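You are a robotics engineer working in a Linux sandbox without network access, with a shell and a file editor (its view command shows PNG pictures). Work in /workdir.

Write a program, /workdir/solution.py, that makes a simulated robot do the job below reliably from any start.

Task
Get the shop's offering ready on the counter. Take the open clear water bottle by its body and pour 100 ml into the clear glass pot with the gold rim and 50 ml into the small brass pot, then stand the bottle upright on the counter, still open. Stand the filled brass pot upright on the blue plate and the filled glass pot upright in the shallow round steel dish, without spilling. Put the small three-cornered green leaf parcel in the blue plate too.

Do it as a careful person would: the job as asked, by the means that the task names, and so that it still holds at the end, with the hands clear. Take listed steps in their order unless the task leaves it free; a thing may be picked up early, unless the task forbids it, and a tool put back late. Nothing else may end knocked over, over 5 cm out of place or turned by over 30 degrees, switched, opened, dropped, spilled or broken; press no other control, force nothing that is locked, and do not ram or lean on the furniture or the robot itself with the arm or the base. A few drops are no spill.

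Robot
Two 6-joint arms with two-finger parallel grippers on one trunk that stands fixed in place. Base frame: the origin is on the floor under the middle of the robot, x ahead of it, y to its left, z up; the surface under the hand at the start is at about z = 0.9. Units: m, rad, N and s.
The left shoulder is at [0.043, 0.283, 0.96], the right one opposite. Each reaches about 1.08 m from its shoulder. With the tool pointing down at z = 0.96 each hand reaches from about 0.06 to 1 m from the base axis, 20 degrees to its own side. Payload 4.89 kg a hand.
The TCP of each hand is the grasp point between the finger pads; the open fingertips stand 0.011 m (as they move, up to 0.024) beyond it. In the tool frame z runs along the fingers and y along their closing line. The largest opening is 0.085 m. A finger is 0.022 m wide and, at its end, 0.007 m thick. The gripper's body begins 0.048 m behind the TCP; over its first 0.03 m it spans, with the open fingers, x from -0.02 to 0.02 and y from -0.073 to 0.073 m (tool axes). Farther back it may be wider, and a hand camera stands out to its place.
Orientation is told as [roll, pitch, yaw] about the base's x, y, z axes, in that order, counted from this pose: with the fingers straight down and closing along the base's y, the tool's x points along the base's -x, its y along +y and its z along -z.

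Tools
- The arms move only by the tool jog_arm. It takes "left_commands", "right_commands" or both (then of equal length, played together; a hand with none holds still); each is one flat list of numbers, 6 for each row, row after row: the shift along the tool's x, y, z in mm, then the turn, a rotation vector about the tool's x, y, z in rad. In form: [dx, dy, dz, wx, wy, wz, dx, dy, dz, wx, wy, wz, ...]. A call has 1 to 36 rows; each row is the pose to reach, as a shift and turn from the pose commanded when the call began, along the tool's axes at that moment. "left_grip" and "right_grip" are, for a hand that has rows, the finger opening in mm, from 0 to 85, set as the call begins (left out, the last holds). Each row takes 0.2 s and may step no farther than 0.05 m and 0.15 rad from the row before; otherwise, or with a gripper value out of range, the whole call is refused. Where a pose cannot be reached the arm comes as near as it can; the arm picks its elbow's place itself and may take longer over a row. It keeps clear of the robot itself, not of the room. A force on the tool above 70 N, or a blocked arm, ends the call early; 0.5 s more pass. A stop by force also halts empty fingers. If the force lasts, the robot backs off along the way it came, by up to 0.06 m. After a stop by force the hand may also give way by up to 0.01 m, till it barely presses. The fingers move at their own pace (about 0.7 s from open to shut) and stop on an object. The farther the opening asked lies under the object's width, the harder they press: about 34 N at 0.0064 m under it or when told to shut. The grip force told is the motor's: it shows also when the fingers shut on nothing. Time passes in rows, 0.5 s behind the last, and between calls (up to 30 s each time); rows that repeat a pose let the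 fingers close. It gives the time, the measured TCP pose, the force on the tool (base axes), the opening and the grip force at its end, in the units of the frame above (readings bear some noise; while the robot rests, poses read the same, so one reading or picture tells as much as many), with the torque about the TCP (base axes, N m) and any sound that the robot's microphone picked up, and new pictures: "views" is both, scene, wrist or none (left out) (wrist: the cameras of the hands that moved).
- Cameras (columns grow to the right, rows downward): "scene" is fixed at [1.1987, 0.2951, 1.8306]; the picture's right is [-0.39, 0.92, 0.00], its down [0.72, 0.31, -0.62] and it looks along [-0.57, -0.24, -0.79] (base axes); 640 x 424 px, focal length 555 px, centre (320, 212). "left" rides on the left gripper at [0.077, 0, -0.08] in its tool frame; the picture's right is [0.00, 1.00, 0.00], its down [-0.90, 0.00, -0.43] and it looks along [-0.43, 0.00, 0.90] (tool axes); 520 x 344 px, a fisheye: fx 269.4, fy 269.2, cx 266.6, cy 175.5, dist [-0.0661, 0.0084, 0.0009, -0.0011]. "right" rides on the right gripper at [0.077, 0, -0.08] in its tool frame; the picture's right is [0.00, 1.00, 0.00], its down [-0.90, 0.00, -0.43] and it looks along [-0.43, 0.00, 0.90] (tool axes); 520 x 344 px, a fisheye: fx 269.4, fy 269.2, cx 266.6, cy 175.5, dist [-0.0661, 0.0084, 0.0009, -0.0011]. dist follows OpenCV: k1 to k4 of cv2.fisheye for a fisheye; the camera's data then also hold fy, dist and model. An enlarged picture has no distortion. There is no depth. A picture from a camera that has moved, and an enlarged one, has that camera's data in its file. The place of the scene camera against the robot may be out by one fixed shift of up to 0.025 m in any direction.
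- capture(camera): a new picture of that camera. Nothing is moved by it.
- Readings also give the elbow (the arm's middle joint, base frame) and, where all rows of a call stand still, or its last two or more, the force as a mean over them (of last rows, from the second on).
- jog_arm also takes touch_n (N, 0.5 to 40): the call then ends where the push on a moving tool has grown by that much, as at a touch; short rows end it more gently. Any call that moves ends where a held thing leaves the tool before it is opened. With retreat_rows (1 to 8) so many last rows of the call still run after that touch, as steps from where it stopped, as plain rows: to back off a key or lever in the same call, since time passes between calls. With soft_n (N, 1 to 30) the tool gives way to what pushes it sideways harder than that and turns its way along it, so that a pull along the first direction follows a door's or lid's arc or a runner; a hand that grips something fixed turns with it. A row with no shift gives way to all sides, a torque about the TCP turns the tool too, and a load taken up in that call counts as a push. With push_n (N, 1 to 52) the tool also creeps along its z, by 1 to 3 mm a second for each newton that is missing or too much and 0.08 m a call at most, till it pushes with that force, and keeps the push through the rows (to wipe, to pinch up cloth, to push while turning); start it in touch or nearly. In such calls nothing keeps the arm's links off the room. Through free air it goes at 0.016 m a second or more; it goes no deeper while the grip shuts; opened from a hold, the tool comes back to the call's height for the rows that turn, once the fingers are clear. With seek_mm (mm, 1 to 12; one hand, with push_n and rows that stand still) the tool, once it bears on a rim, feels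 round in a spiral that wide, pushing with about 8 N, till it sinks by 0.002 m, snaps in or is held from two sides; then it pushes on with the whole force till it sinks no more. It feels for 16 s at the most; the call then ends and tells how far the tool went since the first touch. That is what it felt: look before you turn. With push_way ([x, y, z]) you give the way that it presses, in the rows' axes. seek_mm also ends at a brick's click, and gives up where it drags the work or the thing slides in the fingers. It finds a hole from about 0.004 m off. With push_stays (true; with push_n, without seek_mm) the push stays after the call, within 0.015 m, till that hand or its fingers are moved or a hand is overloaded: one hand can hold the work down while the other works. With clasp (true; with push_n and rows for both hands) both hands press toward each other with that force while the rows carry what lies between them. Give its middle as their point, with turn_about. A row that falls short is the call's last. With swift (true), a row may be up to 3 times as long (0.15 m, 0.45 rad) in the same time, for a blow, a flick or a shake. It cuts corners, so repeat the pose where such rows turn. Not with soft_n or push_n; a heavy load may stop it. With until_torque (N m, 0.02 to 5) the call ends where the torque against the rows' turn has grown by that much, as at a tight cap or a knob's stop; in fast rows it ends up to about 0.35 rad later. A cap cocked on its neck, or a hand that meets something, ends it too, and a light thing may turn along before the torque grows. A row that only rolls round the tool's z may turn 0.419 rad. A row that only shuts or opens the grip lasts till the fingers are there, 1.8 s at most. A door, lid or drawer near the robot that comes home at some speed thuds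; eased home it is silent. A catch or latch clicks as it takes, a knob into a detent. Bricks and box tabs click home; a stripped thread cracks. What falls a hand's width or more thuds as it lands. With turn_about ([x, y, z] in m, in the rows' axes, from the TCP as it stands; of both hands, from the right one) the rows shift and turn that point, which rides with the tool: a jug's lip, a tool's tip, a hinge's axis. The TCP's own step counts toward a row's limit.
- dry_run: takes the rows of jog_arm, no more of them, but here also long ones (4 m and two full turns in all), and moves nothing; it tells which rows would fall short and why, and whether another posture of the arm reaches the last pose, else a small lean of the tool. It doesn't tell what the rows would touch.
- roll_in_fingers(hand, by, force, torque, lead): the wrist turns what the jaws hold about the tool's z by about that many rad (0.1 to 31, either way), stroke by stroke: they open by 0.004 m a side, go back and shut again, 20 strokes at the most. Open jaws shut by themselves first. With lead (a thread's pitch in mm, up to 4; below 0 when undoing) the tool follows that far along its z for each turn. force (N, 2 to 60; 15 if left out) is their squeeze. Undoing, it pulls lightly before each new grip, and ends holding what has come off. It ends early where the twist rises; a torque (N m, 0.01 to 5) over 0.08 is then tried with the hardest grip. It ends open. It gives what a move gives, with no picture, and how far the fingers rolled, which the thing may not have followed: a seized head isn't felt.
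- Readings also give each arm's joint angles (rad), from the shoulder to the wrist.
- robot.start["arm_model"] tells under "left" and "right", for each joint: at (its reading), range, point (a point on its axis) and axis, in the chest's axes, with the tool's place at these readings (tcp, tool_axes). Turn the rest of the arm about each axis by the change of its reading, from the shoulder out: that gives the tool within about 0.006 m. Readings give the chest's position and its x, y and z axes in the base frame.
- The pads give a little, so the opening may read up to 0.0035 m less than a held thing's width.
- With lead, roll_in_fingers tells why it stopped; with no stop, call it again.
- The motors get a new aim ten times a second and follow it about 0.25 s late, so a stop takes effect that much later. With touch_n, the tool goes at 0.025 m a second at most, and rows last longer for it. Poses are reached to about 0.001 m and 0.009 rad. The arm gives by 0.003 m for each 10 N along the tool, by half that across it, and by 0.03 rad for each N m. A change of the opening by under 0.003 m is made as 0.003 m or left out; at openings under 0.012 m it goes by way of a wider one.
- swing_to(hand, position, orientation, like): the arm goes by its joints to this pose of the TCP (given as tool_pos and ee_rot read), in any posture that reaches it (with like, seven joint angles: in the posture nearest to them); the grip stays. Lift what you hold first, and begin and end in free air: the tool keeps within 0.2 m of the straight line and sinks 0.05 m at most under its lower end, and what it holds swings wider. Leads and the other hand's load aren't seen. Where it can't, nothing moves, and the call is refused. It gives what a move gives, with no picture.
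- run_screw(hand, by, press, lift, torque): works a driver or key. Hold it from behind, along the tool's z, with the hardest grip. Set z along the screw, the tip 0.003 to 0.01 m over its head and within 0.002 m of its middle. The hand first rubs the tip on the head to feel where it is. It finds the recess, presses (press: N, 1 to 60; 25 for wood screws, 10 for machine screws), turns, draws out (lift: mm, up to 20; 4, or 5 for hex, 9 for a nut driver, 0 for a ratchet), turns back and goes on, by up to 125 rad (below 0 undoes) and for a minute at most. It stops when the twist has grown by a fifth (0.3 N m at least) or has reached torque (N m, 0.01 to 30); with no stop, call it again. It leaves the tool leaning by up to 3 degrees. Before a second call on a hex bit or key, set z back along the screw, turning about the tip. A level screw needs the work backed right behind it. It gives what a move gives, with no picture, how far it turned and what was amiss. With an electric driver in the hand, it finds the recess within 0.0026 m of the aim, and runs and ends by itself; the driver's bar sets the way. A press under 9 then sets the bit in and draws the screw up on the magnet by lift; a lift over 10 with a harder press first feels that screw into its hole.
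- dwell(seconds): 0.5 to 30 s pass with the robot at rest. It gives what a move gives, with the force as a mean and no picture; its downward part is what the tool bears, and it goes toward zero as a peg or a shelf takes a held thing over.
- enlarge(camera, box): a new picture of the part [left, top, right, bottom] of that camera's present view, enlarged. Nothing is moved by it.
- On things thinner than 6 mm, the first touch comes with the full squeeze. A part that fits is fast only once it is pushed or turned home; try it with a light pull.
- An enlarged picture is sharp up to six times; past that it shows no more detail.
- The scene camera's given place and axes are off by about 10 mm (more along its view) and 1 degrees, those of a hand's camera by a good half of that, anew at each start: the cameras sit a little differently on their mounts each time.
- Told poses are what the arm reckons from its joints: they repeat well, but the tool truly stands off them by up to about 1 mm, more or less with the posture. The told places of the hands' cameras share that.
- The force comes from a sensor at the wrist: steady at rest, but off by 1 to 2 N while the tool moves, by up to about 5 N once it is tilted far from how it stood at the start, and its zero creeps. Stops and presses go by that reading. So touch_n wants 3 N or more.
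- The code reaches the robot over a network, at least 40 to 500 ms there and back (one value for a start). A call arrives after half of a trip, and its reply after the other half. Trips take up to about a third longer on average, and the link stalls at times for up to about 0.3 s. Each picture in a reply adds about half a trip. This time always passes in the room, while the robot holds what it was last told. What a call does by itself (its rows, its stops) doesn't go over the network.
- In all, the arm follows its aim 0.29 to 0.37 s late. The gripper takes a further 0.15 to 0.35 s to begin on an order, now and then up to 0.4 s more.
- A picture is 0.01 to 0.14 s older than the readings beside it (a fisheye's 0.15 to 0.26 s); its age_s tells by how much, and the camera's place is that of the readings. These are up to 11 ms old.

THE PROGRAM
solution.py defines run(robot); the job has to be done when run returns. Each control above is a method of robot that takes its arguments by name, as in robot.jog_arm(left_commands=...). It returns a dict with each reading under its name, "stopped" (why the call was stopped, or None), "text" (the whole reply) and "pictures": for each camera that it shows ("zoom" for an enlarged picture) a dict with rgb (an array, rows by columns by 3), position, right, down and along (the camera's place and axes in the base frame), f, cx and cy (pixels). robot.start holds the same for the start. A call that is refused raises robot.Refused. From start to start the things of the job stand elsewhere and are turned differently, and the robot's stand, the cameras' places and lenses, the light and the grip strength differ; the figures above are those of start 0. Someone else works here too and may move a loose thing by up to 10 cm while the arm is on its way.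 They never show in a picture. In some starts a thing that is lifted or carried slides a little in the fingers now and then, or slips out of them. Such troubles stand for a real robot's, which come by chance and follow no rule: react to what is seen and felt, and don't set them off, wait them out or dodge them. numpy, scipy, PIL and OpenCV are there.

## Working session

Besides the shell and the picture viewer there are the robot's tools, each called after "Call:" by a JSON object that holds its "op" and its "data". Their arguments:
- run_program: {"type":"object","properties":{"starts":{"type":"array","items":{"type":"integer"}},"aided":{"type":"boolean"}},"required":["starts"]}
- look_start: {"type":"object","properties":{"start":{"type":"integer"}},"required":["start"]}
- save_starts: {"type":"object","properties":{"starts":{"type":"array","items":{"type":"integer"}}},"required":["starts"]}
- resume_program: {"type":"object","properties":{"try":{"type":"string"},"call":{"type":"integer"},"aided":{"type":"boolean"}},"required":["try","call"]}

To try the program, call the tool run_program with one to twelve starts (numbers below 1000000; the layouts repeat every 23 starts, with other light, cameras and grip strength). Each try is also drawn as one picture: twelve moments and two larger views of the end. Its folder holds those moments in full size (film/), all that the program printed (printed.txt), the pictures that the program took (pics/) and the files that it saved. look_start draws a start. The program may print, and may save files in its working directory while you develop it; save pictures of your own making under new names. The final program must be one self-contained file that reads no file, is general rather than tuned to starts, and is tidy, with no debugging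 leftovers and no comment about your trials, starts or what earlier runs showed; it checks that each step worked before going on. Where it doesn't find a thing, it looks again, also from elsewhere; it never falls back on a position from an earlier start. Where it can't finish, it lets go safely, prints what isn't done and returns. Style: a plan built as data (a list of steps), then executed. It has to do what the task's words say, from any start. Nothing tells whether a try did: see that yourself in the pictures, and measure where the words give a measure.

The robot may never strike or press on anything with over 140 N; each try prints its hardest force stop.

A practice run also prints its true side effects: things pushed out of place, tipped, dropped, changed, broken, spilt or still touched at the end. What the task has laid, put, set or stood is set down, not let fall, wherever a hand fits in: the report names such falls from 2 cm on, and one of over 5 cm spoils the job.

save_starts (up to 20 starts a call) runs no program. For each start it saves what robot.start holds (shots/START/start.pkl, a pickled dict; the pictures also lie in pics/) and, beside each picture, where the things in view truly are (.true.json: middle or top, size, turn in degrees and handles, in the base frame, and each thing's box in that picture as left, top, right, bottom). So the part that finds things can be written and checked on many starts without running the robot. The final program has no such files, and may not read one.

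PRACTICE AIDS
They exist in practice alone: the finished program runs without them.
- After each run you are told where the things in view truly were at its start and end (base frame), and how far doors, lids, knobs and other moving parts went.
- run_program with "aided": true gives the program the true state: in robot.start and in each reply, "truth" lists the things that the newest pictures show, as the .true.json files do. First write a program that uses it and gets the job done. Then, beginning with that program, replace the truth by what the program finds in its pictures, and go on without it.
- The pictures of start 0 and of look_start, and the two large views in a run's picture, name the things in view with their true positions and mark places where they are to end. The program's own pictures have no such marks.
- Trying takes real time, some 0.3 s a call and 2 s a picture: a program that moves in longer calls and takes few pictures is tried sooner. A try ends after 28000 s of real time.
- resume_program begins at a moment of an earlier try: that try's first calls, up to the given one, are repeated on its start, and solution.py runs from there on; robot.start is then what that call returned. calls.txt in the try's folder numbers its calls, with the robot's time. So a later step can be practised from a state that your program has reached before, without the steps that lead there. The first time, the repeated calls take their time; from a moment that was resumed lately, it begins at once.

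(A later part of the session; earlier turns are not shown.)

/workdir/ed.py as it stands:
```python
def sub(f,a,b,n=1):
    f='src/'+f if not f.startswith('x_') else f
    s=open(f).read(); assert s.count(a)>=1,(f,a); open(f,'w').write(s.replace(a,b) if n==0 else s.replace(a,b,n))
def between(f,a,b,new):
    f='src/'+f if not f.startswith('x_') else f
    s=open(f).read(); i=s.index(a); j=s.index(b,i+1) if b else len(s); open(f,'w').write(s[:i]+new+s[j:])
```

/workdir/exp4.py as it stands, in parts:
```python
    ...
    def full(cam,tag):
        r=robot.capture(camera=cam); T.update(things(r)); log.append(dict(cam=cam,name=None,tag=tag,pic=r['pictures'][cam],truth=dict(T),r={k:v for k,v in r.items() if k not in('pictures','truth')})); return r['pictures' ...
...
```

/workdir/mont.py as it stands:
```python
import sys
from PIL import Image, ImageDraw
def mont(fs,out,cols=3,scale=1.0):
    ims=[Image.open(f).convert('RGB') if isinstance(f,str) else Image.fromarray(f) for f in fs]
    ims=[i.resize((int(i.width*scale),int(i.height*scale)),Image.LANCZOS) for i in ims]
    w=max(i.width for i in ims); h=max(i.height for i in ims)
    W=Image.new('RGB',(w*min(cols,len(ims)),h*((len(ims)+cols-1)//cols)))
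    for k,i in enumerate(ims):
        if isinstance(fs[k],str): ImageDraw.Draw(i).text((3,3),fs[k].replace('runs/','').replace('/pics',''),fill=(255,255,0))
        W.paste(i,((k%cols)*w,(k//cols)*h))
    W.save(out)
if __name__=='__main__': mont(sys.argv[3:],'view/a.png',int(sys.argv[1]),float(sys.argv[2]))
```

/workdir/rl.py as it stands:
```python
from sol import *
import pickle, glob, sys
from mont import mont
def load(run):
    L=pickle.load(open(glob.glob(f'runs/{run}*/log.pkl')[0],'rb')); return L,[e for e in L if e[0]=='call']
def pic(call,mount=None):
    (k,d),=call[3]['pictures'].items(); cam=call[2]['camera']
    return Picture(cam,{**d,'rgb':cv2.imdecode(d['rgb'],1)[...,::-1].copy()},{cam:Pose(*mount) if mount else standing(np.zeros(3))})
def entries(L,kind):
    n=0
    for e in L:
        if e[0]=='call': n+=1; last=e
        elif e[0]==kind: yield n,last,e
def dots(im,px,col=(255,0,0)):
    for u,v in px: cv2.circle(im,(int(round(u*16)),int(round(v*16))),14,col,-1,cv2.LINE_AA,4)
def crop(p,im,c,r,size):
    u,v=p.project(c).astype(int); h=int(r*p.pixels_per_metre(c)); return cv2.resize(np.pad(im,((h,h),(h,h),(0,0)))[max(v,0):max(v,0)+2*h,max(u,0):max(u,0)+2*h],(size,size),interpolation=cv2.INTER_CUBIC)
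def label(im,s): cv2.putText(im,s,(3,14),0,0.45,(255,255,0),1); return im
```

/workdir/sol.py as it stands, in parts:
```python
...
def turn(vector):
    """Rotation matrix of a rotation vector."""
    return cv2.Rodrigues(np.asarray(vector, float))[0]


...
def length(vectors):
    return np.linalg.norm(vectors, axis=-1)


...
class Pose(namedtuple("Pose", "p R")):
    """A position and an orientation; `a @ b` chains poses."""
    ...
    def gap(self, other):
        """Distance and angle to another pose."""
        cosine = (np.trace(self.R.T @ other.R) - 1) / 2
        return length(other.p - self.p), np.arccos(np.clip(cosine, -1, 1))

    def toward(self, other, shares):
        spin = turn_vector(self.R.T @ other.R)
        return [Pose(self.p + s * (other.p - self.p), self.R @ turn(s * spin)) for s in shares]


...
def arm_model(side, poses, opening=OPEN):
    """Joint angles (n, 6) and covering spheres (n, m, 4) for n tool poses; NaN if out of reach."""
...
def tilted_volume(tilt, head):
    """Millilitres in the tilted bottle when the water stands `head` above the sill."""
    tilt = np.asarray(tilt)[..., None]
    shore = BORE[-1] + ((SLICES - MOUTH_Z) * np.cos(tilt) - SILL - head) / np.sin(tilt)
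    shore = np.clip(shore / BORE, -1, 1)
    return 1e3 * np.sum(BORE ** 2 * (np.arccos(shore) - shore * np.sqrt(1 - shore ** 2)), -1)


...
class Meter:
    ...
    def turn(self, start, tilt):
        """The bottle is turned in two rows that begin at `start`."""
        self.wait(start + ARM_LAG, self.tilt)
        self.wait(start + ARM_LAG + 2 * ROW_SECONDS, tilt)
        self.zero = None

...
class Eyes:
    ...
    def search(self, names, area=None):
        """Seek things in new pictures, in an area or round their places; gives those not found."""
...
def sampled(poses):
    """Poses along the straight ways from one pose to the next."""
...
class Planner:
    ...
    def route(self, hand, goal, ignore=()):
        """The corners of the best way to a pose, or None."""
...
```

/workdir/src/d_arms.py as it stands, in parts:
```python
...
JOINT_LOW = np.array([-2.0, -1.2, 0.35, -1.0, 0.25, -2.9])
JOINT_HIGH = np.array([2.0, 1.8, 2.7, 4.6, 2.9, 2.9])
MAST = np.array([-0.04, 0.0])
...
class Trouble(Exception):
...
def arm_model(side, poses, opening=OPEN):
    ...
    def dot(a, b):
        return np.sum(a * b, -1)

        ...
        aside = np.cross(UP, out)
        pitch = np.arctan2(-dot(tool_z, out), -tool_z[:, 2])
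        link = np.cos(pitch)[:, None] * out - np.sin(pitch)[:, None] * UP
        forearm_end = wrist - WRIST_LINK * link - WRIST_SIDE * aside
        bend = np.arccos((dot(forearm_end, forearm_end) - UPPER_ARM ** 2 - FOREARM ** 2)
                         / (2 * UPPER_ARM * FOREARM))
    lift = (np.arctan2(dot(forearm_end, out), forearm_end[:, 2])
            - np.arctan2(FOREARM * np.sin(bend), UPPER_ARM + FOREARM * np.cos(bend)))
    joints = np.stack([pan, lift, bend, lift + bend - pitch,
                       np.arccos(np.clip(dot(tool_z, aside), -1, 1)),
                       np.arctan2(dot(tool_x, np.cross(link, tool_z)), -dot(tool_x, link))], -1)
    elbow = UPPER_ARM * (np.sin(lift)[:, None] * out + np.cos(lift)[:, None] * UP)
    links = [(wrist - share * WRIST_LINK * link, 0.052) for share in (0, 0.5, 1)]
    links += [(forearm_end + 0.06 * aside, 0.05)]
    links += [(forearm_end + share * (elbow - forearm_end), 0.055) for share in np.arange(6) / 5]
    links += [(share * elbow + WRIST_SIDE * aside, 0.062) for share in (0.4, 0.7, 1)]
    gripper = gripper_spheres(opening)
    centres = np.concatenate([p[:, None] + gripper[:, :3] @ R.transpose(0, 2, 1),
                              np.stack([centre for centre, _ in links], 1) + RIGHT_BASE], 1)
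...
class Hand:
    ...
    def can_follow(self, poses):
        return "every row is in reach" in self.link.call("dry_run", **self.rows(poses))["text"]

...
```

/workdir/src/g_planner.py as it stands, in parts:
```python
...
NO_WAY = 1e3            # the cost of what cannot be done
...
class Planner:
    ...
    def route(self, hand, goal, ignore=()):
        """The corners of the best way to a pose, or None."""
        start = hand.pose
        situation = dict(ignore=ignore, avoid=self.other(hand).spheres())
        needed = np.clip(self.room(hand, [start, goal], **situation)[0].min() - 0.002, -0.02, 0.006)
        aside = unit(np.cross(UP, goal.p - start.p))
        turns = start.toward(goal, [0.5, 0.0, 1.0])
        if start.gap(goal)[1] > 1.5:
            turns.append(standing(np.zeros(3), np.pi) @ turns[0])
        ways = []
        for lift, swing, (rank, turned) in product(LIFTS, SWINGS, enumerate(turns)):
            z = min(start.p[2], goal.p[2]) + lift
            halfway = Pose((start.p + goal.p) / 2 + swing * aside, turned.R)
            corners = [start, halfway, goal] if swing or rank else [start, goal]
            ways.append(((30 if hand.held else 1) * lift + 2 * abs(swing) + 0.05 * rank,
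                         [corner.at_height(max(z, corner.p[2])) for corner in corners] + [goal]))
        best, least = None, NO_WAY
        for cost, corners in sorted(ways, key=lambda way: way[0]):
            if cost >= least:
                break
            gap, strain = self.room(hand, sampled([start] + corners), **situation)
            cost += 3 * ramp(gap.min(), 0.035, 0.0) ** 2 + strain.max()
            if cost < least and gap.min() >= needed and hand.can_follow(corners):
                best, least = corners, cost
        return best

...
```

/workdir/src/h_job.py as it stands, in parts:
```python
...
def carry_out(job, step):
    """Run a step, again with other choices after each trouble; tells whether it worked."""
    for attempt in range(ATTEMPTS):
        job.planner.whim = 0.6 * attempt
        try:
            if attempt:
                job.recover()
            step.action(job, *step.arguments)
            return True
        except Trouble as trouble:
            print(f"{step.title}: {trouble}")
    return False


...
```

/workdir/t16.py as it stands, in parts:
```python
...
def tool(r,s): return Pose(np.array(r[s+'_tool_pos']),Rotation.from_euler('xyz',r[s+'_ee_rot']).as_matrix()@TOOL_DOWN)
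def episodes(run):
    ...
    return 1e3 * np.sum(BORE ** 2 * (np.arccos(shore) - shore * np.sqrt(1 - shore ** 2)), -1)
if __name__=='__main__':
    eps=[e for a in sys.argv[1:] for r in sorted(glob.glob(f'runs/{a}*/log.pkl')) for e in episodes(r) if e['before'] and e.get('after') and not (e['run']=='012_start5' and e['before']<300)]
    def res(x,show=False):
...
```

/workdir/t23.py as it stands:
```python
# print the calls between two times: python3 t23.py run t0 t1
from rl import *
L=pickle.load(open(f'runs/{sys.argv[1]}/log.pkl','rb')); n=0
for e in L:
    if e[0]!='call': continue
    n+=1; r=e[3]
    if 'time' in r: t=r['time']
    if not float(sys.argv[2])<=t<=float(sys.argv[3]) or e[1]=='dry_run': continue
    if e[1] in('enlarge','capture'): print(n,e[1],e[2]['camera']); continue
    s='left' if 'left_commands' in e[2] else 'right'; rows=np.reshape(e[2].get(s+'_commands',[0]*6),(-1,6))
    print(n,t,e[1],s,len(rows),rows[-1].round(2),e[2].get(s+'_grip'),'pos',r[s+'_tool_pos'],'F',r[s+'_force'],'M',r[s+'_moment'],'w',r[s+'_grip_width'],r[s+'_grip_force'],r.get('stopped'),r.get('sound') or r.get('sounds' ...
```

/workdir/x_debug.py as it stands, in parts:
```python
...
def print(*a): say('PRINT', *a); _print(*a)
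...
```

```bash
cd /workdir && cat > lg.sh <<'EOF'
# compact log: sh lg.sh run [from [to]] ; EX= more patterns to drop
grep -v "  see\|  at \|  level\|  ring\|weigh\|  route.*)$\|  lower\|  begin\|  turn${EX:+\\|$EX}" runs/$1/log.txt | sed 's/np.float64//g' | awk -v a=${2:-0} -v b=${3:-99999} '$1>=a && $1<=b { if ($2=="DRY") { if (d++==0) print } else { d=0; print } }' | cut -c1-170
EOF
cat > t24.py <<'EOF'
from rl import *
import re
from t16 import tool
ok=[];bad=[]
for run in glob.glob('runs/01[0-9]_*/log.pkl'):
    last={}
    for e in pickle.load(open(run,'rb')):
        if e[0]!='call': continue
        if e[1]=='dry_run':
            s='left' if 'left_commands' in e[2] else 'right'; t=tool(last,s); ps=[t]+[t@Pose(r[:3]/1e3,turn(r[3:])) for r in np.reshape(e[2][s+'_commands'],(-1,6))]
            m=re.search(r'\(row (\d+): (.*?); short by ([\d.]+) m and ([\d.]+) rad',e[3]['text'])
            if m:
                k=int(m[1]); ang=ps[k-1].gap(ps[k])[1]; sh=1-float(m[4])/max(ang,1e-6)
                bad.append((m[2],arm_model(s,ps[k-1].toward(ps[k],[sh]))[0][0]))
            else: ok+=list(arm_model(s,sampled(ps))[0])
        last={**last,**e[3]}
ok=np.array(ok); print('ok range',np.nanmin(ok,0).round(2),np.nanmax(ok,0).round(2)); print(ok[np.argsort(-np.nan_to_num(ok[:,4]))[:40:5]].round(2))
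for w,j in bad[:: max(1,len(bad)//10)]: print(w,j.round(2))
EOF
python3 t24.py; sh lg.sh 014_start5 144
```

```text
ok range [-0.82 -0.84  0.35  0.16  0.31 -2.62] [1.05 1.08 2.49 3.88 2.51 1.99]
[[ 0.66  0.72  1.6   3.16  2.51 -1.11]
 [ 0.43  0.32  1.76  1.65  2.39  0.33]
 [ 0.43  0.28  1.84  1.83  2.38  0.32]
 [ 0.42  0.23  1.89  1.97  2.37  0.31]
 [ 1.03  0.08  2.41  3.45  2.35  0.45]
 [ 0.42  0.16  1.98  2.26  2.34  0.3 ]
 [ 0.41  0.14  2.03  2.42  2.32  0.3 ]
 [ 1.02  0.11  2.38  3.47  2.31  0.42]]
the arm would meet the robot's body [0.9  0.52 1.84 3.07 2.62 0.79]
the arm would meet the robot's body [0.96 0.49 1.53 2.76 2.6  0.75]
the arm would meet the robot's body [0.87 0.54 1.81 3.05 2.63 0.8 ]
the arm would meet the robot's body [0.75 0.11 2.04 2.88 2.61 0.77]
the arm would meet the robot's body [0.87 0.49 1.8  3.02 2.61 0.77]
the arm would meet the robot's body [0.86 0.29 1.6  2.64 2.6  0.74]
the arm would meet the robot's body [0.82 0.38 1.97 3.08 2.61 0.77]
the arm would meet the robot's body [0.94 0.33 1.54 2.62 2.6  0.74]
the arm would meet the robot's body [1.06 0.37 1.99 3.06 2.63 0.8 ]
the arm would meet the robot's body [1.09 0.43 2.   3.12 2.64 0.81]
the arm would meet the robot's body [1.03 0.2  1.71 2.66 2.6  0.74]
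 144.3 DRY left hand would fall short: row 2, 3 (row 2: the arm would meet the robot's body; short by 0.025 m and 0.471 rad; another posture of the arm reaches the last p
 144.3   route left [ 0.49 -0.04  1.02] None
 144.3 PRINT pour 100 ml into the glass pot: there is no free way for the left hand
 189.3 DRY left hand would fall short: row 2, 3 (row 2: the arm would meet the robot's body; short by 0.026 m and 0.471 rad; another posture of the arm reaches the last p
 189.3   route left [ 0.49 -0.04  1.02] None
 230.3 DRY left hand would fall short: row 2, 3 (row 2: the arm would meet the robot's body; short by 0.026 m and 0.471 rad; another posture of the arm reaches the last p
 230.3   route left [ 0.49 -0.04  1.02] None
 230.3 PRINT pour 100 ml into the glass pot: there is no free way for the left hand
 284.6 STANCE left glass pot [345. -90.] 0.0
 284.6 PRINT pour 100 ml into the glass pot: the neck of the held bottle is not to be seen
 294.1 DRY left hand would fall short: row 2, 3 (row 2: the arm would meet the robot's body; short by 0.009 m and 0.838 rad; another posture of the arm reaches the last p
 294.1   route left [ 0.47 -0.07  1.02] None
 324.0 DRY left hand would fall short: row 2, 3 (row 2: the arm would meet the robot's body; short by 0.009 m and 0.838 rad; another posture of the arm reaches the last p
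 324.0   route left [ 0.47 -0.07  1.02] None
 324.0 PRINT pour 100 ml into the glass pot: there is no free way for the left hand
 359.9 STANCE left glass pot [345. -90.] 0.0
 359.9   hold turn -1.54 ring [-4.2  0.  -0.3] w 0.0648 err [ 0.3  0.3 -0.2] 1.6 0
 367.1 VOLUME 424.80289826869085
 375.0   hold turn -1.19 ring [-3.3  0.   0.2] w 0.0652 err [-0.6  0.3 -0.4] 81.5 81
 402.7   DOSE poured 95.5+-9.1 excess -215+-3
 409.7   hold turn -1.41 ring [-3.9  0.  -0.2] w 0.0648 err [ 0.4 -0.1 -1. ] 0.4 1
 412.9 VOLUME 342.2878293421595
 412.9   GAUGE 82.5 -> poured 83.8+-2.5 excess -217+-3
 421.0   hold turn -1.04 ring [-2.9  0.   0.8] w 0.0652 err [-0.1 -0.1  0.3] 83.3 83
 436.9   DOSE poured 98.0+-3.3 excess -230+-4
 443.8   hold turn -1.43 ring [-3.9  0.  -0.3] w 0.0648 err [ 0.8 -0.2 -0.9] 0.6 0
 447.1 VOLUME 330.95040402332023
 447.1   GAUGE 93.9 -> poured 95.3+-1.9 excess -231+-4
 455.2   hold turn -1.19 ring [-3.3  0.   0.5] w 0.0652 err [ 0.  -0.   0.2] 84.0 84
 466.9   DOSE poured 98.2+-2.4 excess -234+-5
 473.9   hold turn -1.51 ring [-4.1  0.  -0.4] w 0.0648 err [-0.3  0.3 -0.3] 0.4 1
 477.0 VOLUME 326.4468097787346
 477.0   GAUGE 98.4 -> poured 98.2+-1.5 excess -234+-4
 477.0 POURED {'glass pot': (98.24920727474627), 'brass pot': 0.0}
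 477.0 STEP pour 50 ml into the brass pot
 502.6 STANCE left brass pot [345. -90.] 0.0
 506.2   hold turn -2.45 ring [-6.6  0.  -2.8] w 0.0633 err [-0.5 -1.4 -0.2] 1.2 0
 508.7 VOLUME 328.3400405705415
 516.7   hold turn -2.26 ring [-6.1  0.  -2.8] w 0.0636 err [-0.3 -1.3  0.1] 83.5 83
 542.2   DOSE poured 47.8+-4.4 excess -246+-5
 549.1   hold turn -3.91 ring [-10.3   0.   -5.7] w 0.0633 err [-0.2 -1.7  0. ] 1.4 0
 551.7 VOLUME 285.3270861519039
 551.7   GAUGE 43.0 -> poured 44.7+-2.4 excess -247+-6
 559.6   hold turn -3.91 ring [-10.3   0.   -5.7] w 0.0636 err [-0.8 -2.3 -0.5] 85.3 85
 570.7   DOSE poured 48.4+-3.1 excess -240+-6
 577.7   hold turn -3.92 ring [-10.4   0.   -5.4] w 0.0633 err [ 0.  -2.2  0.1] 0.2 1
 580.0 VOLUME 279.1959011328807
 580.0   GAUGE 49.1 -> poured 49.1+-1.6 excess -238+-3
 580.0 POURED {'glass pot': (98.24920727474627), 'brass pot': (49.104478302736304)}
 580.0 STEP stand the bottle on the counter
 605.2   hold turn -2.27 ring [-6.   0.  -4.8] w 0.0633 err [ 1.6 -2.   0.8] 1.2 1
 615.3 STEP stand the brass pot on the plate
 615.3 SEARCH ['brass pot'] missing ['brass pot']
 659.4 SEIZED left brass pot 0.0572 22.9
 685.5 STEP stand the glass pot in the dish
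 719.5 SEIZED right glass pot 0.062 18.9
 744.8 STEP put the parcel in the plate
 780.9 SEIZED left parcel 0.0376 21.4
 780.9 UNCONFIRMED brass pot
 780.9 SEARCH ['brass pot'] missing ['brass pot']
 811.1 STEP clear the hands and check the offering
 836.7 PRINT Done: 98 ml in the glass pot, 49 ml in the brass pot
 836.7 REAL 1105 CPU 43 PICS 196
```

```bash
cd /workdir && awk '$1>=260 && $1<=285' runs/014_start5/log.txt | grep -v DRY | cut -c1-150; for r in 014_start5 014_start0; do grep "weigh\|  turn\|DOSE\|GAUGE" runs/$r/log.txt | awk '/GAUGE/{print;exit}{print}' | cut -c1-90; done; grep -h "DOSE\|GAUGE" runs/014_start46/log.txt runs/014_start115/log.txt | cut -c1-80
```

```text
 276.0   see glass pot right q1.00 [ 0 -1  1]  #352
 276.0   at glass pot err [ 1.5 -0.1]
 276.0   route left [ 0.46 -0.1   1.02] (3, np.float64(1.024))
 284.6   see glass pot right q1.00 [ 0 -1  0]  #357
 284.6   at glass pot err [ 1.5 -0.1]
 284.6 STANCE left glass pot [345. -90.] 0.0
 284.6 PRINT pour 100 ml into the glass pot: the neck of the held bottle is not to be seen
 284.6   see glass pot right q1.00 [ 0 -1  0]  #358
 284.6   at glass pot err [ 1.5 -0.1]
 284.6   see glass pot right q1.00 [ 0 -1  0]  #359
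 284.6   see dish scene q0.78 [ -3   5 -11]  #360
 284.6   see parcel right q0.93 [-3  8 -5]  #361
 284.6   route right [ 0.59 -0.32  1.23] (3, np.float64(1.226))
 381.8   weigh -3.63 81.36 poured 0.0+-0.0 excess -133+-14
 383.5   turn 86.64 poured 0.5+-0.3 excess 76+-14
 385.0   weigh -4.34 86.54 poured 12.7+-4.3 excess 59+-10
 386.5   weigh -4.27 86.54 poured 19.5+-4.2 excess 50+-5
 388.0   weigh -4.20 86.54 poured 26.5+-4.2 excess 44+-4
 389.6   turn 86.91 poured 32.4+-4.9 excess 54+-3
 391.2   weigh -3.82 86.91 poured 39.5+-5.5 excess 47+-4
 392.7   weigh -3.77 86.91 poured 44.7+-5.8 excess 42+-4
 394.2   weigh -3.74 86.91 poured 48.2+-5.9 excess 37+-4
 395.8   turn 88.06 poured 53.8+-6.2 excess 81+-3
 397.4   weigh -2.99 88.06 poured 68.8+-6.7 excess 66+-4
 398.9   weigh -2.85 88.06 poured 80.4+-7.4 excess 56+-4
 400.4   weigh -2.76 88.02 poured 89.3+-8.6 excess 48+-4
 402.7   DOSE poured 95.5+-9.1 excess -215+-3
 412.9   GAUGE 82.5 -> poured 83.8+-2.5 excess -217+-3
 115.0   weigh -4.88 80.84 poured 0.0+-0.0 excess -123+-14
 116.5   turn 86.16 poured 0.7+-0.4 excess 82+-14
 117.8   weigh -4.95 86.01 poured 12.8+-4.1 excess 63+-11
 119.2   weigh -4.88 86.01 poured 19.4+-3.9 excess 52+-6
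 120.5   weigh -4.79 86.01 poured 28.3+-4.1 excess 49+-4
 122.0   turn 86.32 poured 34.8+-4.8 excess 55+-3
 123.3   weigh -4.95 86.42 poured 41.3+-5.3 excess 53+-4
 124.6   weigh -4.91 86.42 poured 46.4+-5.7 excess 47+-4
 126.0   weigh -4.91 86.42 poured 47.3+-7.2 excess 37+-10
 127.5   turn 87.55 poured 52.8+-8.1 excess 80+-8
 128.8   weigh -4.54 87.55 poured 64.8+-9.4 excess 68+-7
 130.1   weigh -4.40 87.55 poured 79.7+-8.7 excess 61+-5
 131.4   weigh -4.31 87.55 poured 89.9+-8.2 excess 55+-5
 133.4   DOSE poured 96.5+-8.6 excess -205+-4
 142.8   GAUGE 87.9 -> poured 88.7+-2.3 excess -206+-3
 115.4   DOSE poured 96.4+-5.8 excess -163+-3
 123.6   GAUGE 79.0 -> poured 81.0+-2.9 excess -164+-3
 139.9   DOSE poured 97.6+-4.0 excess -169+-3
 148.0   GAUGE 98.7 -> poured 98.2+-1.7 excess -169+-2
 188.6   DOSE poured 47.1+-4.7 excess -200+-3
 196.3   GAUGE 55.9 -> poured 54.2+-2.4 excess -198+-3
 102.3   DOSE poured 96.2+-6.7 excess -221+-4
 110.1   GAUGE 94.5 -> poured 94.8+-2.3 excess -221+-3
 128.3   DOSE poured 98.8+-2.7 excess -232+-5
 136.1   GAUGE 100.5 -> poured 99.7+-1.7 excess -231+-4
 188.3   DOSE poured 49.0+-6.1 excess -243+-7
 195.7   GAUGE 48.4 -> poured 47.7+-2.0 excess -244+-6
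```

```bash
cd /workdir && python3 - <<'EOF'
from ed import *
sub('d_arms.py','2.7, 4.6, 2.9, 2.9','2.7, 4.6, 2.55, 2.9')
sub('d_arms.py','''    joints = np.stack([pan, lift, bend, lift + bend - pitch,
                       np.arccos(np.clip(dot(tool_z, aside), -1, 1)),
''','''    # A tool that points backward has to get there by way of the wrist's tightest fold.
    fold = np.arccos(np.clip(dot(tool_z, aside), -1, 1))
    fold = np.where((pitch > 0) & (fold > np.pi / 2), np.arccos(-length(tool_z[:, :2]).clip(0, 1)),
                    fold)
    joints = np.stack([pan, lift, bend, lift + bend - pitch, fold,
''')
sub('h_job.py','whim = 0.6 * attempt','whim = 1.0 * attempt')
sub('g_planner.py','''            if cost < least and gap.min() >= needed and hand.can_follow(corners):
                best, least = corners, cost
''','''            if cost < least and gap.min() >= needed:
                if hand.can_follow(corners):
                    best, least = corners, cost
                else:
                    refusals += 1
''')
sub('g_planner.py','best, least = None, NO_WAY','best, least, refusals = None, NO_WAY, 0')
sub('g_planner.py','if cost >= least:','if cost >= least or refusals > 8:')
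EOF
sh build.sh; python3 t22.py 0 23; time python3 t19.py 014
```

```text
  0           ok t 175 cpu  3 jrate 1.3 lift [14, 44, 44, 49] r-15,90,0 r15,90,0
  1           ok t 185 cpu  5 jrate 1.4 lift [44, 44, 44, 49] r0,90,0 r30,90,0
  2           ok t 183 cpu  3 jrate 1.7 lift [14, 44, 44, 49] r-15,90,0 r15,90,0
  3           ok t 181 cpu  5 jrate 1.4 lift [14, 44, 44, 49] r-15,90,0 r30,90,0
  4           ok t 176 cpu  3 jrate 1.5 lift [14, 44, 44, 49] r-15,90,0 r30,90,0
  5           ok t 177 cpu  3 jrate 1.5 lift [44, 44, 44, 49] l-15,-90,0 l-15,-90,0
  6           ok t 176 cpu  5 jrate 1.5 lift [14, 44, 44, 49] r-15,90,0 r45,90,0
  7           ok t 170 cpu  3 jrate 1.3 lift [14, 44, 44, 49] l-45,-90,0 l0,-90,0
  8           ok t 179 cpu  5 jrate 1.5 lift [44, 44, 44, 52] r0,90,0 r45,90,0
  9           ok t 187 cpu  4 jrate 1.2 lift [44, 44, 44, 49] r15,90,0 r15,90,0
 10           ok t 183 cpu  3 jrate 1.4 lift [14, 44, 44, 49] r0,90,0 r15,90,0
 11           ok t 174 cpu  4 jrate 1.5 lift [14, 44, 44, 49] r-15,90,0 r30,90,0
 12           ok t 179 cpu  5 jrate 1.3 lift [14, 44, 44, 49] l-45,-90,0 l-15,-90,0
 13           ok t 180 cpu  4 jrate 1.5 lift [14, 44, 44, 52] r0,90,0 r30,90,0
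 14           ok t 175 cpu  4 jrate 1.5 lift [14, 44, 44, 52] r-15,90,0 r30,90,0
 15           ok t 186 cpu  3 jrate 1.3 lift [44, 44, 44, 52] l-45,-90,0 l0,-90,0
 16           ok t 181 cpu  3 jrate 1.6 lift [14, 44, 44, 52] r-15,90,0 r30,90,0
 17           ok t 180 cpu  4 jrate 1.4 lift [14, 44, 44, 49] r0,90,0 r30,90,0
 18           ok t 183 cpu  4 jrate 1.2 lift [84, 44, 44, 49] l-30,-82,0 l-30,-90,0
 19           ok t 181 cpu  4 jrate 1.5 lift [44, 44, 44, 49] l-15,-90,0 l-15,-90,0
 20           ok t 173 cpu  3 jrate 1.3 lift [14, 44, 44, 52] l-15,-90,0 l0,-90,18
 21           ok t 174 cpu  4 jrate 1.2 lift [14, 44, 44, 52] r15,90,0 r15,90,0
 22           ok t 174 cpu  3 jrate 1.4 lift [14, 44, 44, 49] r0,90,0 r15,90,0
rate,power,lag,lagback,scale,off,slope [ 22.622   1.965   0.688   0.441   0.991 -35.671  -2.66 ] +- [ 5.6   0.92  0.21  0.9   0.03 15.16  3.48] runs [-3. -0. 13. -7.] jitter 2.7 cost 74.17799635340671 118
014_start0 V 451 off -37 model 86.9 level 87.1 chi 1.5
014_start0 V 363 off -40 model 4.6 level 2.8 chi 
014_start0 V 360 off -34 model 5.9 level 6.9 chi 
014_start0 V 353 off -36 model 45.1 level 45.4 chi 1.3
014_start0 V 308 off -36 model 1.5 level 0.9 chi 0.3
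014_start115 V 443 off -38 model 93.7 level 93.7 chi 1.4
014_start115 V 349 off -27 model 4.4 level 5.9 chi 0.6
014_start115 V 335 off -33 model 47.3 level 47.9 chi 1.2
014_start46 V 549 off -26 model 80.0 level 78.3 chi 1.5
014_start46 V 470 off -23 model 19.7 level 19.5 chi 
014_start46 V 442 off -15 model 53.1 level 55.4 chi 2.0
014_start5 V 425 off -41 model 82.0 level 81.7 chi 0.9
014_start5 V 342 off -39 model 11.1 level 11.2 chi 0.6
014_start5 V 331 off -39 model 0.0 level 4.5 chi 
014_start5 V 328 off -42 model 43.2 level 42.6 chi 1.4
014_start5 V 285 off -38 model 0.0 level 6.1 chi 
real	0m3.480s
user	0m3.485s
sys	0m0.129s
```

```bash
cd /workdir && cat > t19.py <<'EOF'
# fit the flow model to logged doses (runs 014+): python3 t19.py 014 015
from t16 import *
def prep(ep):
    ev=ep['ev']; al=np.array([e[3] for e in ev]); ep['ag']=ag=np.linspace(al.min()-.01,al.max()+.01,30); ep['b']=tilted_volume(ag,0.); ep['f']=tilted_volume(ag,.005)
def sim(ep,off,rate,power,lag,lagb,full_=False):
    ev=ep['ev']; T=[ev[0][1]-1]; A=[ev[0][3]]
    for k,e in enumerate(ev):
        if e[0]=='turn':
            fin=k+1==len(ev); nxt=ev[k+1][3] if not fin and ev[k+1][0]=='weigh' else e[3]; l=lagb if fin else lag
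            T+=[max(e[1]+l,T[-1]+.01)]; T+=[T[-1]+e[2]]; A+=[A[-1],nxt]
    ts=np.unique(np.r_[np.arange(T[0],T[-1],.1),np.concatenate([np.linspace(a,b,12) for a,b in zip(T[1::2],T[2::2])])]); a=np.interp((ts[1:]+ts[:-1])/2,T,A)
    brim=np.interp(a,ep['ag'],ep['b']); full=np.interp(a,ep['ag'],ep['f']); V=ep['before']+off; out=[V]
    for b,f,d in zip(brim.tolist(),full.tolist(),np.diff(ts).tolist()):
        V-=d*rate*(max(V-b,0)/(f-b))**power; out.append(V)
    p=out[0]-np.array(out); res=[]; seg=[]; segs=[]
    for e in ev[1:]+[('turn',)]:
        if e[0]=='weigh': seg.append((e[1],e[2]/.00981-np.interp(e[1],ts,p)))
        elif seg:
            t,y=np.array(seg).T; seg=[]; segs.append((y-y[0]).round(1)[1:].tolist())
            if len(t)>1:
                K=1.1**2*np.eye(len(t))+1.2*np.minimum.outer(t-t[0],t-t[0]); D=np.diff(np.eye(len(t)),axis=0)
                res+=list(np.linalg.solve(np.linalg.cholesky(D@K@D.T),D@y))
    return (np.array(res),p[-1],segs)
def getall(args):
    eps=[e for a in args for r in sorted(glob.glob(f'runs/{a}*/log.pkl')) for e in episodes(r) if e['before'] and e.get('after') and not (e['run']=='012_start5' and e['before']<370) and e['ev'][-1][0]=='turn']
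    for e in eps: prep(e)
    return eps
if __name__=='__main__':
    eps=getall([a for a in sys.argv[1:] if a!='-v']); runs=sorted({e['run'] for e in eps}); n=len(eps)
    def offs(x): return [x[5]+x[6]*(e['before']-450)/100+x[7+runs.index(e['run'])]+x[7+len(runs)+k] for k,e in enumerate(eps)]
    def res(x,show=False):
        o=[]
        for ep,off in zip(eps,offs(x)):
            r,p,segs=sim(ep,off,*x[:4]); d=(ep['before']-ep['after'])*x[4]; o+=list(r)+[(p-d)/1.7]
            if show: print(ep['run'],'V',round(ep['before']),'off',round(off),'model',round(p,1),'level',round(d,1),segs)
        return np.r_[o,(x[4]-1)/.03,(x[1]-2)/.1,x[7:7+len(runs)]/8,x[7+len(runs):]/4]
    x0=np.r_[11,2,.35,.35,1,0,0,np.zeros(len(runs)+n)]
    r=least_squares(res,x0,loss='soft_l1',f_scale=2,x_scale=np.r_[1,.1,.1,.1,.02,[5]*(len(x0)-5)],max_nfev=25)
    print('rate,power,lag,lagback,scale,off,slope',r.x[:7].round(3),'+-',np.sqrt(np.diag(np.linalg.inv(r.jac.T@r.jac)))[:7].round(2),'runs',r.x[7:7+len(runs)].round(),'jitter',r.x[7+len(runs):].std().round(1),'cost',r.cost,len(r.fun)); res(r.x,'-v' in sys.argv)
EOF
python3 t19.py 014 -v; python3 t19.py 011 012;  python3 t19.py 011 012 014
```

```text
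rate,power,lag,lagback,scale,off,slope [ 21.731   2.001   0.698   0.877   0.999 -21.721  -2.521] +- [5.38 0.1  0.18 0.93 0.02 6.67 3.17] runs [-4.  0. 12. -7.] jitter 2.9 cost 68.02407166480471 119
014_start0 V 451 off -24 model 87.6 level 87.8 [[-1.2, 2.6], [-1.5, -5.9], [2.4, 3.8]]
014_start0 V 363 off -27 model 4.7 level 2.8 [[]]
014_start0 V 360 off -21 model 6.1 level 6.9 [[]]
014_start0 V 353 off -23 model 45.4 level 45.8 [[-2.9, 0.5], [-0.7, -2.5, -3.5, -7.0, -9.1, -6.7]]
014_start0 V 308 off -23 model 1.6 level 0.9 [[-0.5]]
014_start115 V 443 off -25 model 94.4 level 94.4 [[1.4, -1.1, -5.3], [1.6, 0.6, -2.0], [2.1, 1.0, 1.1, 1.3, 5.9]]
014_start115 V 349 off -15 model 4.7 level 5.9 [[1.7, 1.7]]
014_start115 V 335 off -20 model 47.7 level 48.3 [[-1.9, -2.5, -1.7, -4.1, -3.9, -2.0, -3.8, -6.4, -5.7, -8.0, -6.9, -9.8, -6.5, -10.3, -11.0, -7.5, -6.0, -6.5, -5.9, -2.2, 0.5]]
014_start46 V 549 off -14 model 80.5 level 78.9 [[1.2, 5.0, 7.2], [-0.9, 0.6, 4.7], [-4.0, -2.8, -3.4]]
014_start46 V 470 off -11 model 20.1 level 19.7 [[]]
014_start46 V 442 off -2 model 53.5 level 55.8 [[-5.8, -6.2, -2.0, -8.5, -5.6, -5.3]]
014_start5 V 425 off -28 model 82.8 level 82.4 [[0.6, 3.2], [0.2, -0.3], [2.6, 4.3]]
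014_start5 V 342 off -26 model 11.4 level 11.3 [[1.1, -0.3]]
014_start5 V 331 off -23 model 2.9 level 4.5 []
014_start5 V 328 off -29 model 43.6 level 43.0 [[2.2, 2.4, -5.0, -2.9, -1.5, -3.6, -6.2, -5.6, -5.7]]
014_start5 V 285 off -25 model 6.2 level 6.1 []
rate,power,lag,lagback,scale,off,slope [ 9.624  1.989  0.832  1.688  0.995 -0.022  1.41 ] +- [1.54 0.1  0.24 0.62 0.03 4.47 2.32] runs [-2.  8.  8. -1. -1. -0. -3. -9.] jitter 2.8 cost 78.61709139859819 185
rate,power,lag,lagback,scale,off,slope [11.666  1.996  0.734  1.339  1.001 -5.387  1.686] +- [1.57 0.1  0.17 0.47 0.02 3.84 1.87] runs [  0.  10.  10.   0.   2.   2.  -0.  -6.  -8.  -5.   6. -10.] jitter 3.0 cost 151.45909423326785 302
```

```bash
cd /workdir && awk '$1>=230 && $1<=276' runs/014_start5/log.txt | grep -v DRY | cut -c1-150 | tail -12; python3 t23.py 014_start5 255 285 | cut -c1-200 | tail -14; cat t17.py; python3 t17.py 014_start5 357
```

```text
 230.3 PRINT pour 100 ml into the glass pot: there is no free way for the left hand
 230.3   see glass pot right q1.00 [ 0 -1  2]  #343
 230.3   see glass pot scene q1.00 [0 1 0]  #344
 230.3   at glass pot err [ 1.6 -0. ]
 230.3   see glass pot right q1.00 [ 0 -1  2]  #345
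 230.3   see brass pot scene q0.98 [-1  4 -3]  #346
 230.3   see dish right q0.88 [ 1  0 -2]  #347
 230.3   see cap right q1.00 [ 8  6 -6]  #348
 230.3   route right [ 0.64 -0.31  1.23] (3, np.float64(1.301))
 276.0   see glass pot right q1.00 [ 0 -1  1]  #352
 276.0   at glass pot err [ 1.5 -0.1]
 276.0   route left [ 0.46 -0.1   1.02] (3, np.float64(1.024))
350 274.5 jog_arm right 27 [-236.9   106.26   74.62   -0.96   -0.55   -1.92] None pos [0.6376, -0.3149, 1.2257] F [-3.1, -0.4, -1.4] M [0.09, -0.23, -0.26] w 0.0853 0.1 None  
351 276.0 jog_arm right 2 [-0.5  -0.55  1.08 -0.01  0.    0.  ] None pos [0.637, -0.3143, 1.226] F [-2.6, -0.2, -1.3] M [0.07, -0.19, -0.19] w 0.0853 0.1 None  
352 enlarge right
354 283.0 jog_arm left 22 [  19.13 -118.03  -47.41    1.21   -0.      0.5 ] None pos [0.4582, -0.0995, 1.0244] F [-1.5, 0.1, -4.8] M [-0.06, -0.01, 0.16] w 0.0648 22.6 None  
355 284.6 jog_arm left 2 [ 0.35 -0.16  0.19  0.    0.   -0.  ] None pos [0.4581, -0.0997, 1.0236] F [-1.5, 0.1, -4.7] M [-0.05, -0.01, 0.16] w 0.0648 22.3 None  
357 enlarge right
358 enlarge right
359 enlarge right
360 enlarge scene
361 enlarge right
from rl import *
L,C=load(sys.argv[1]); ims=[]
for n in map(int,sys.argv[2:]):
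    p=pic(C[n-1]); ims.append(label(cv2.resize(p.rgb.astype(np.uint8),(int(330*p.rgb.shape[1]/p.rgb.shape[0]),330),interpolation=cv2.INTER_AREA),f'{n} {p.camera}'))
mont(ims,'view/a.png',4,1)
```

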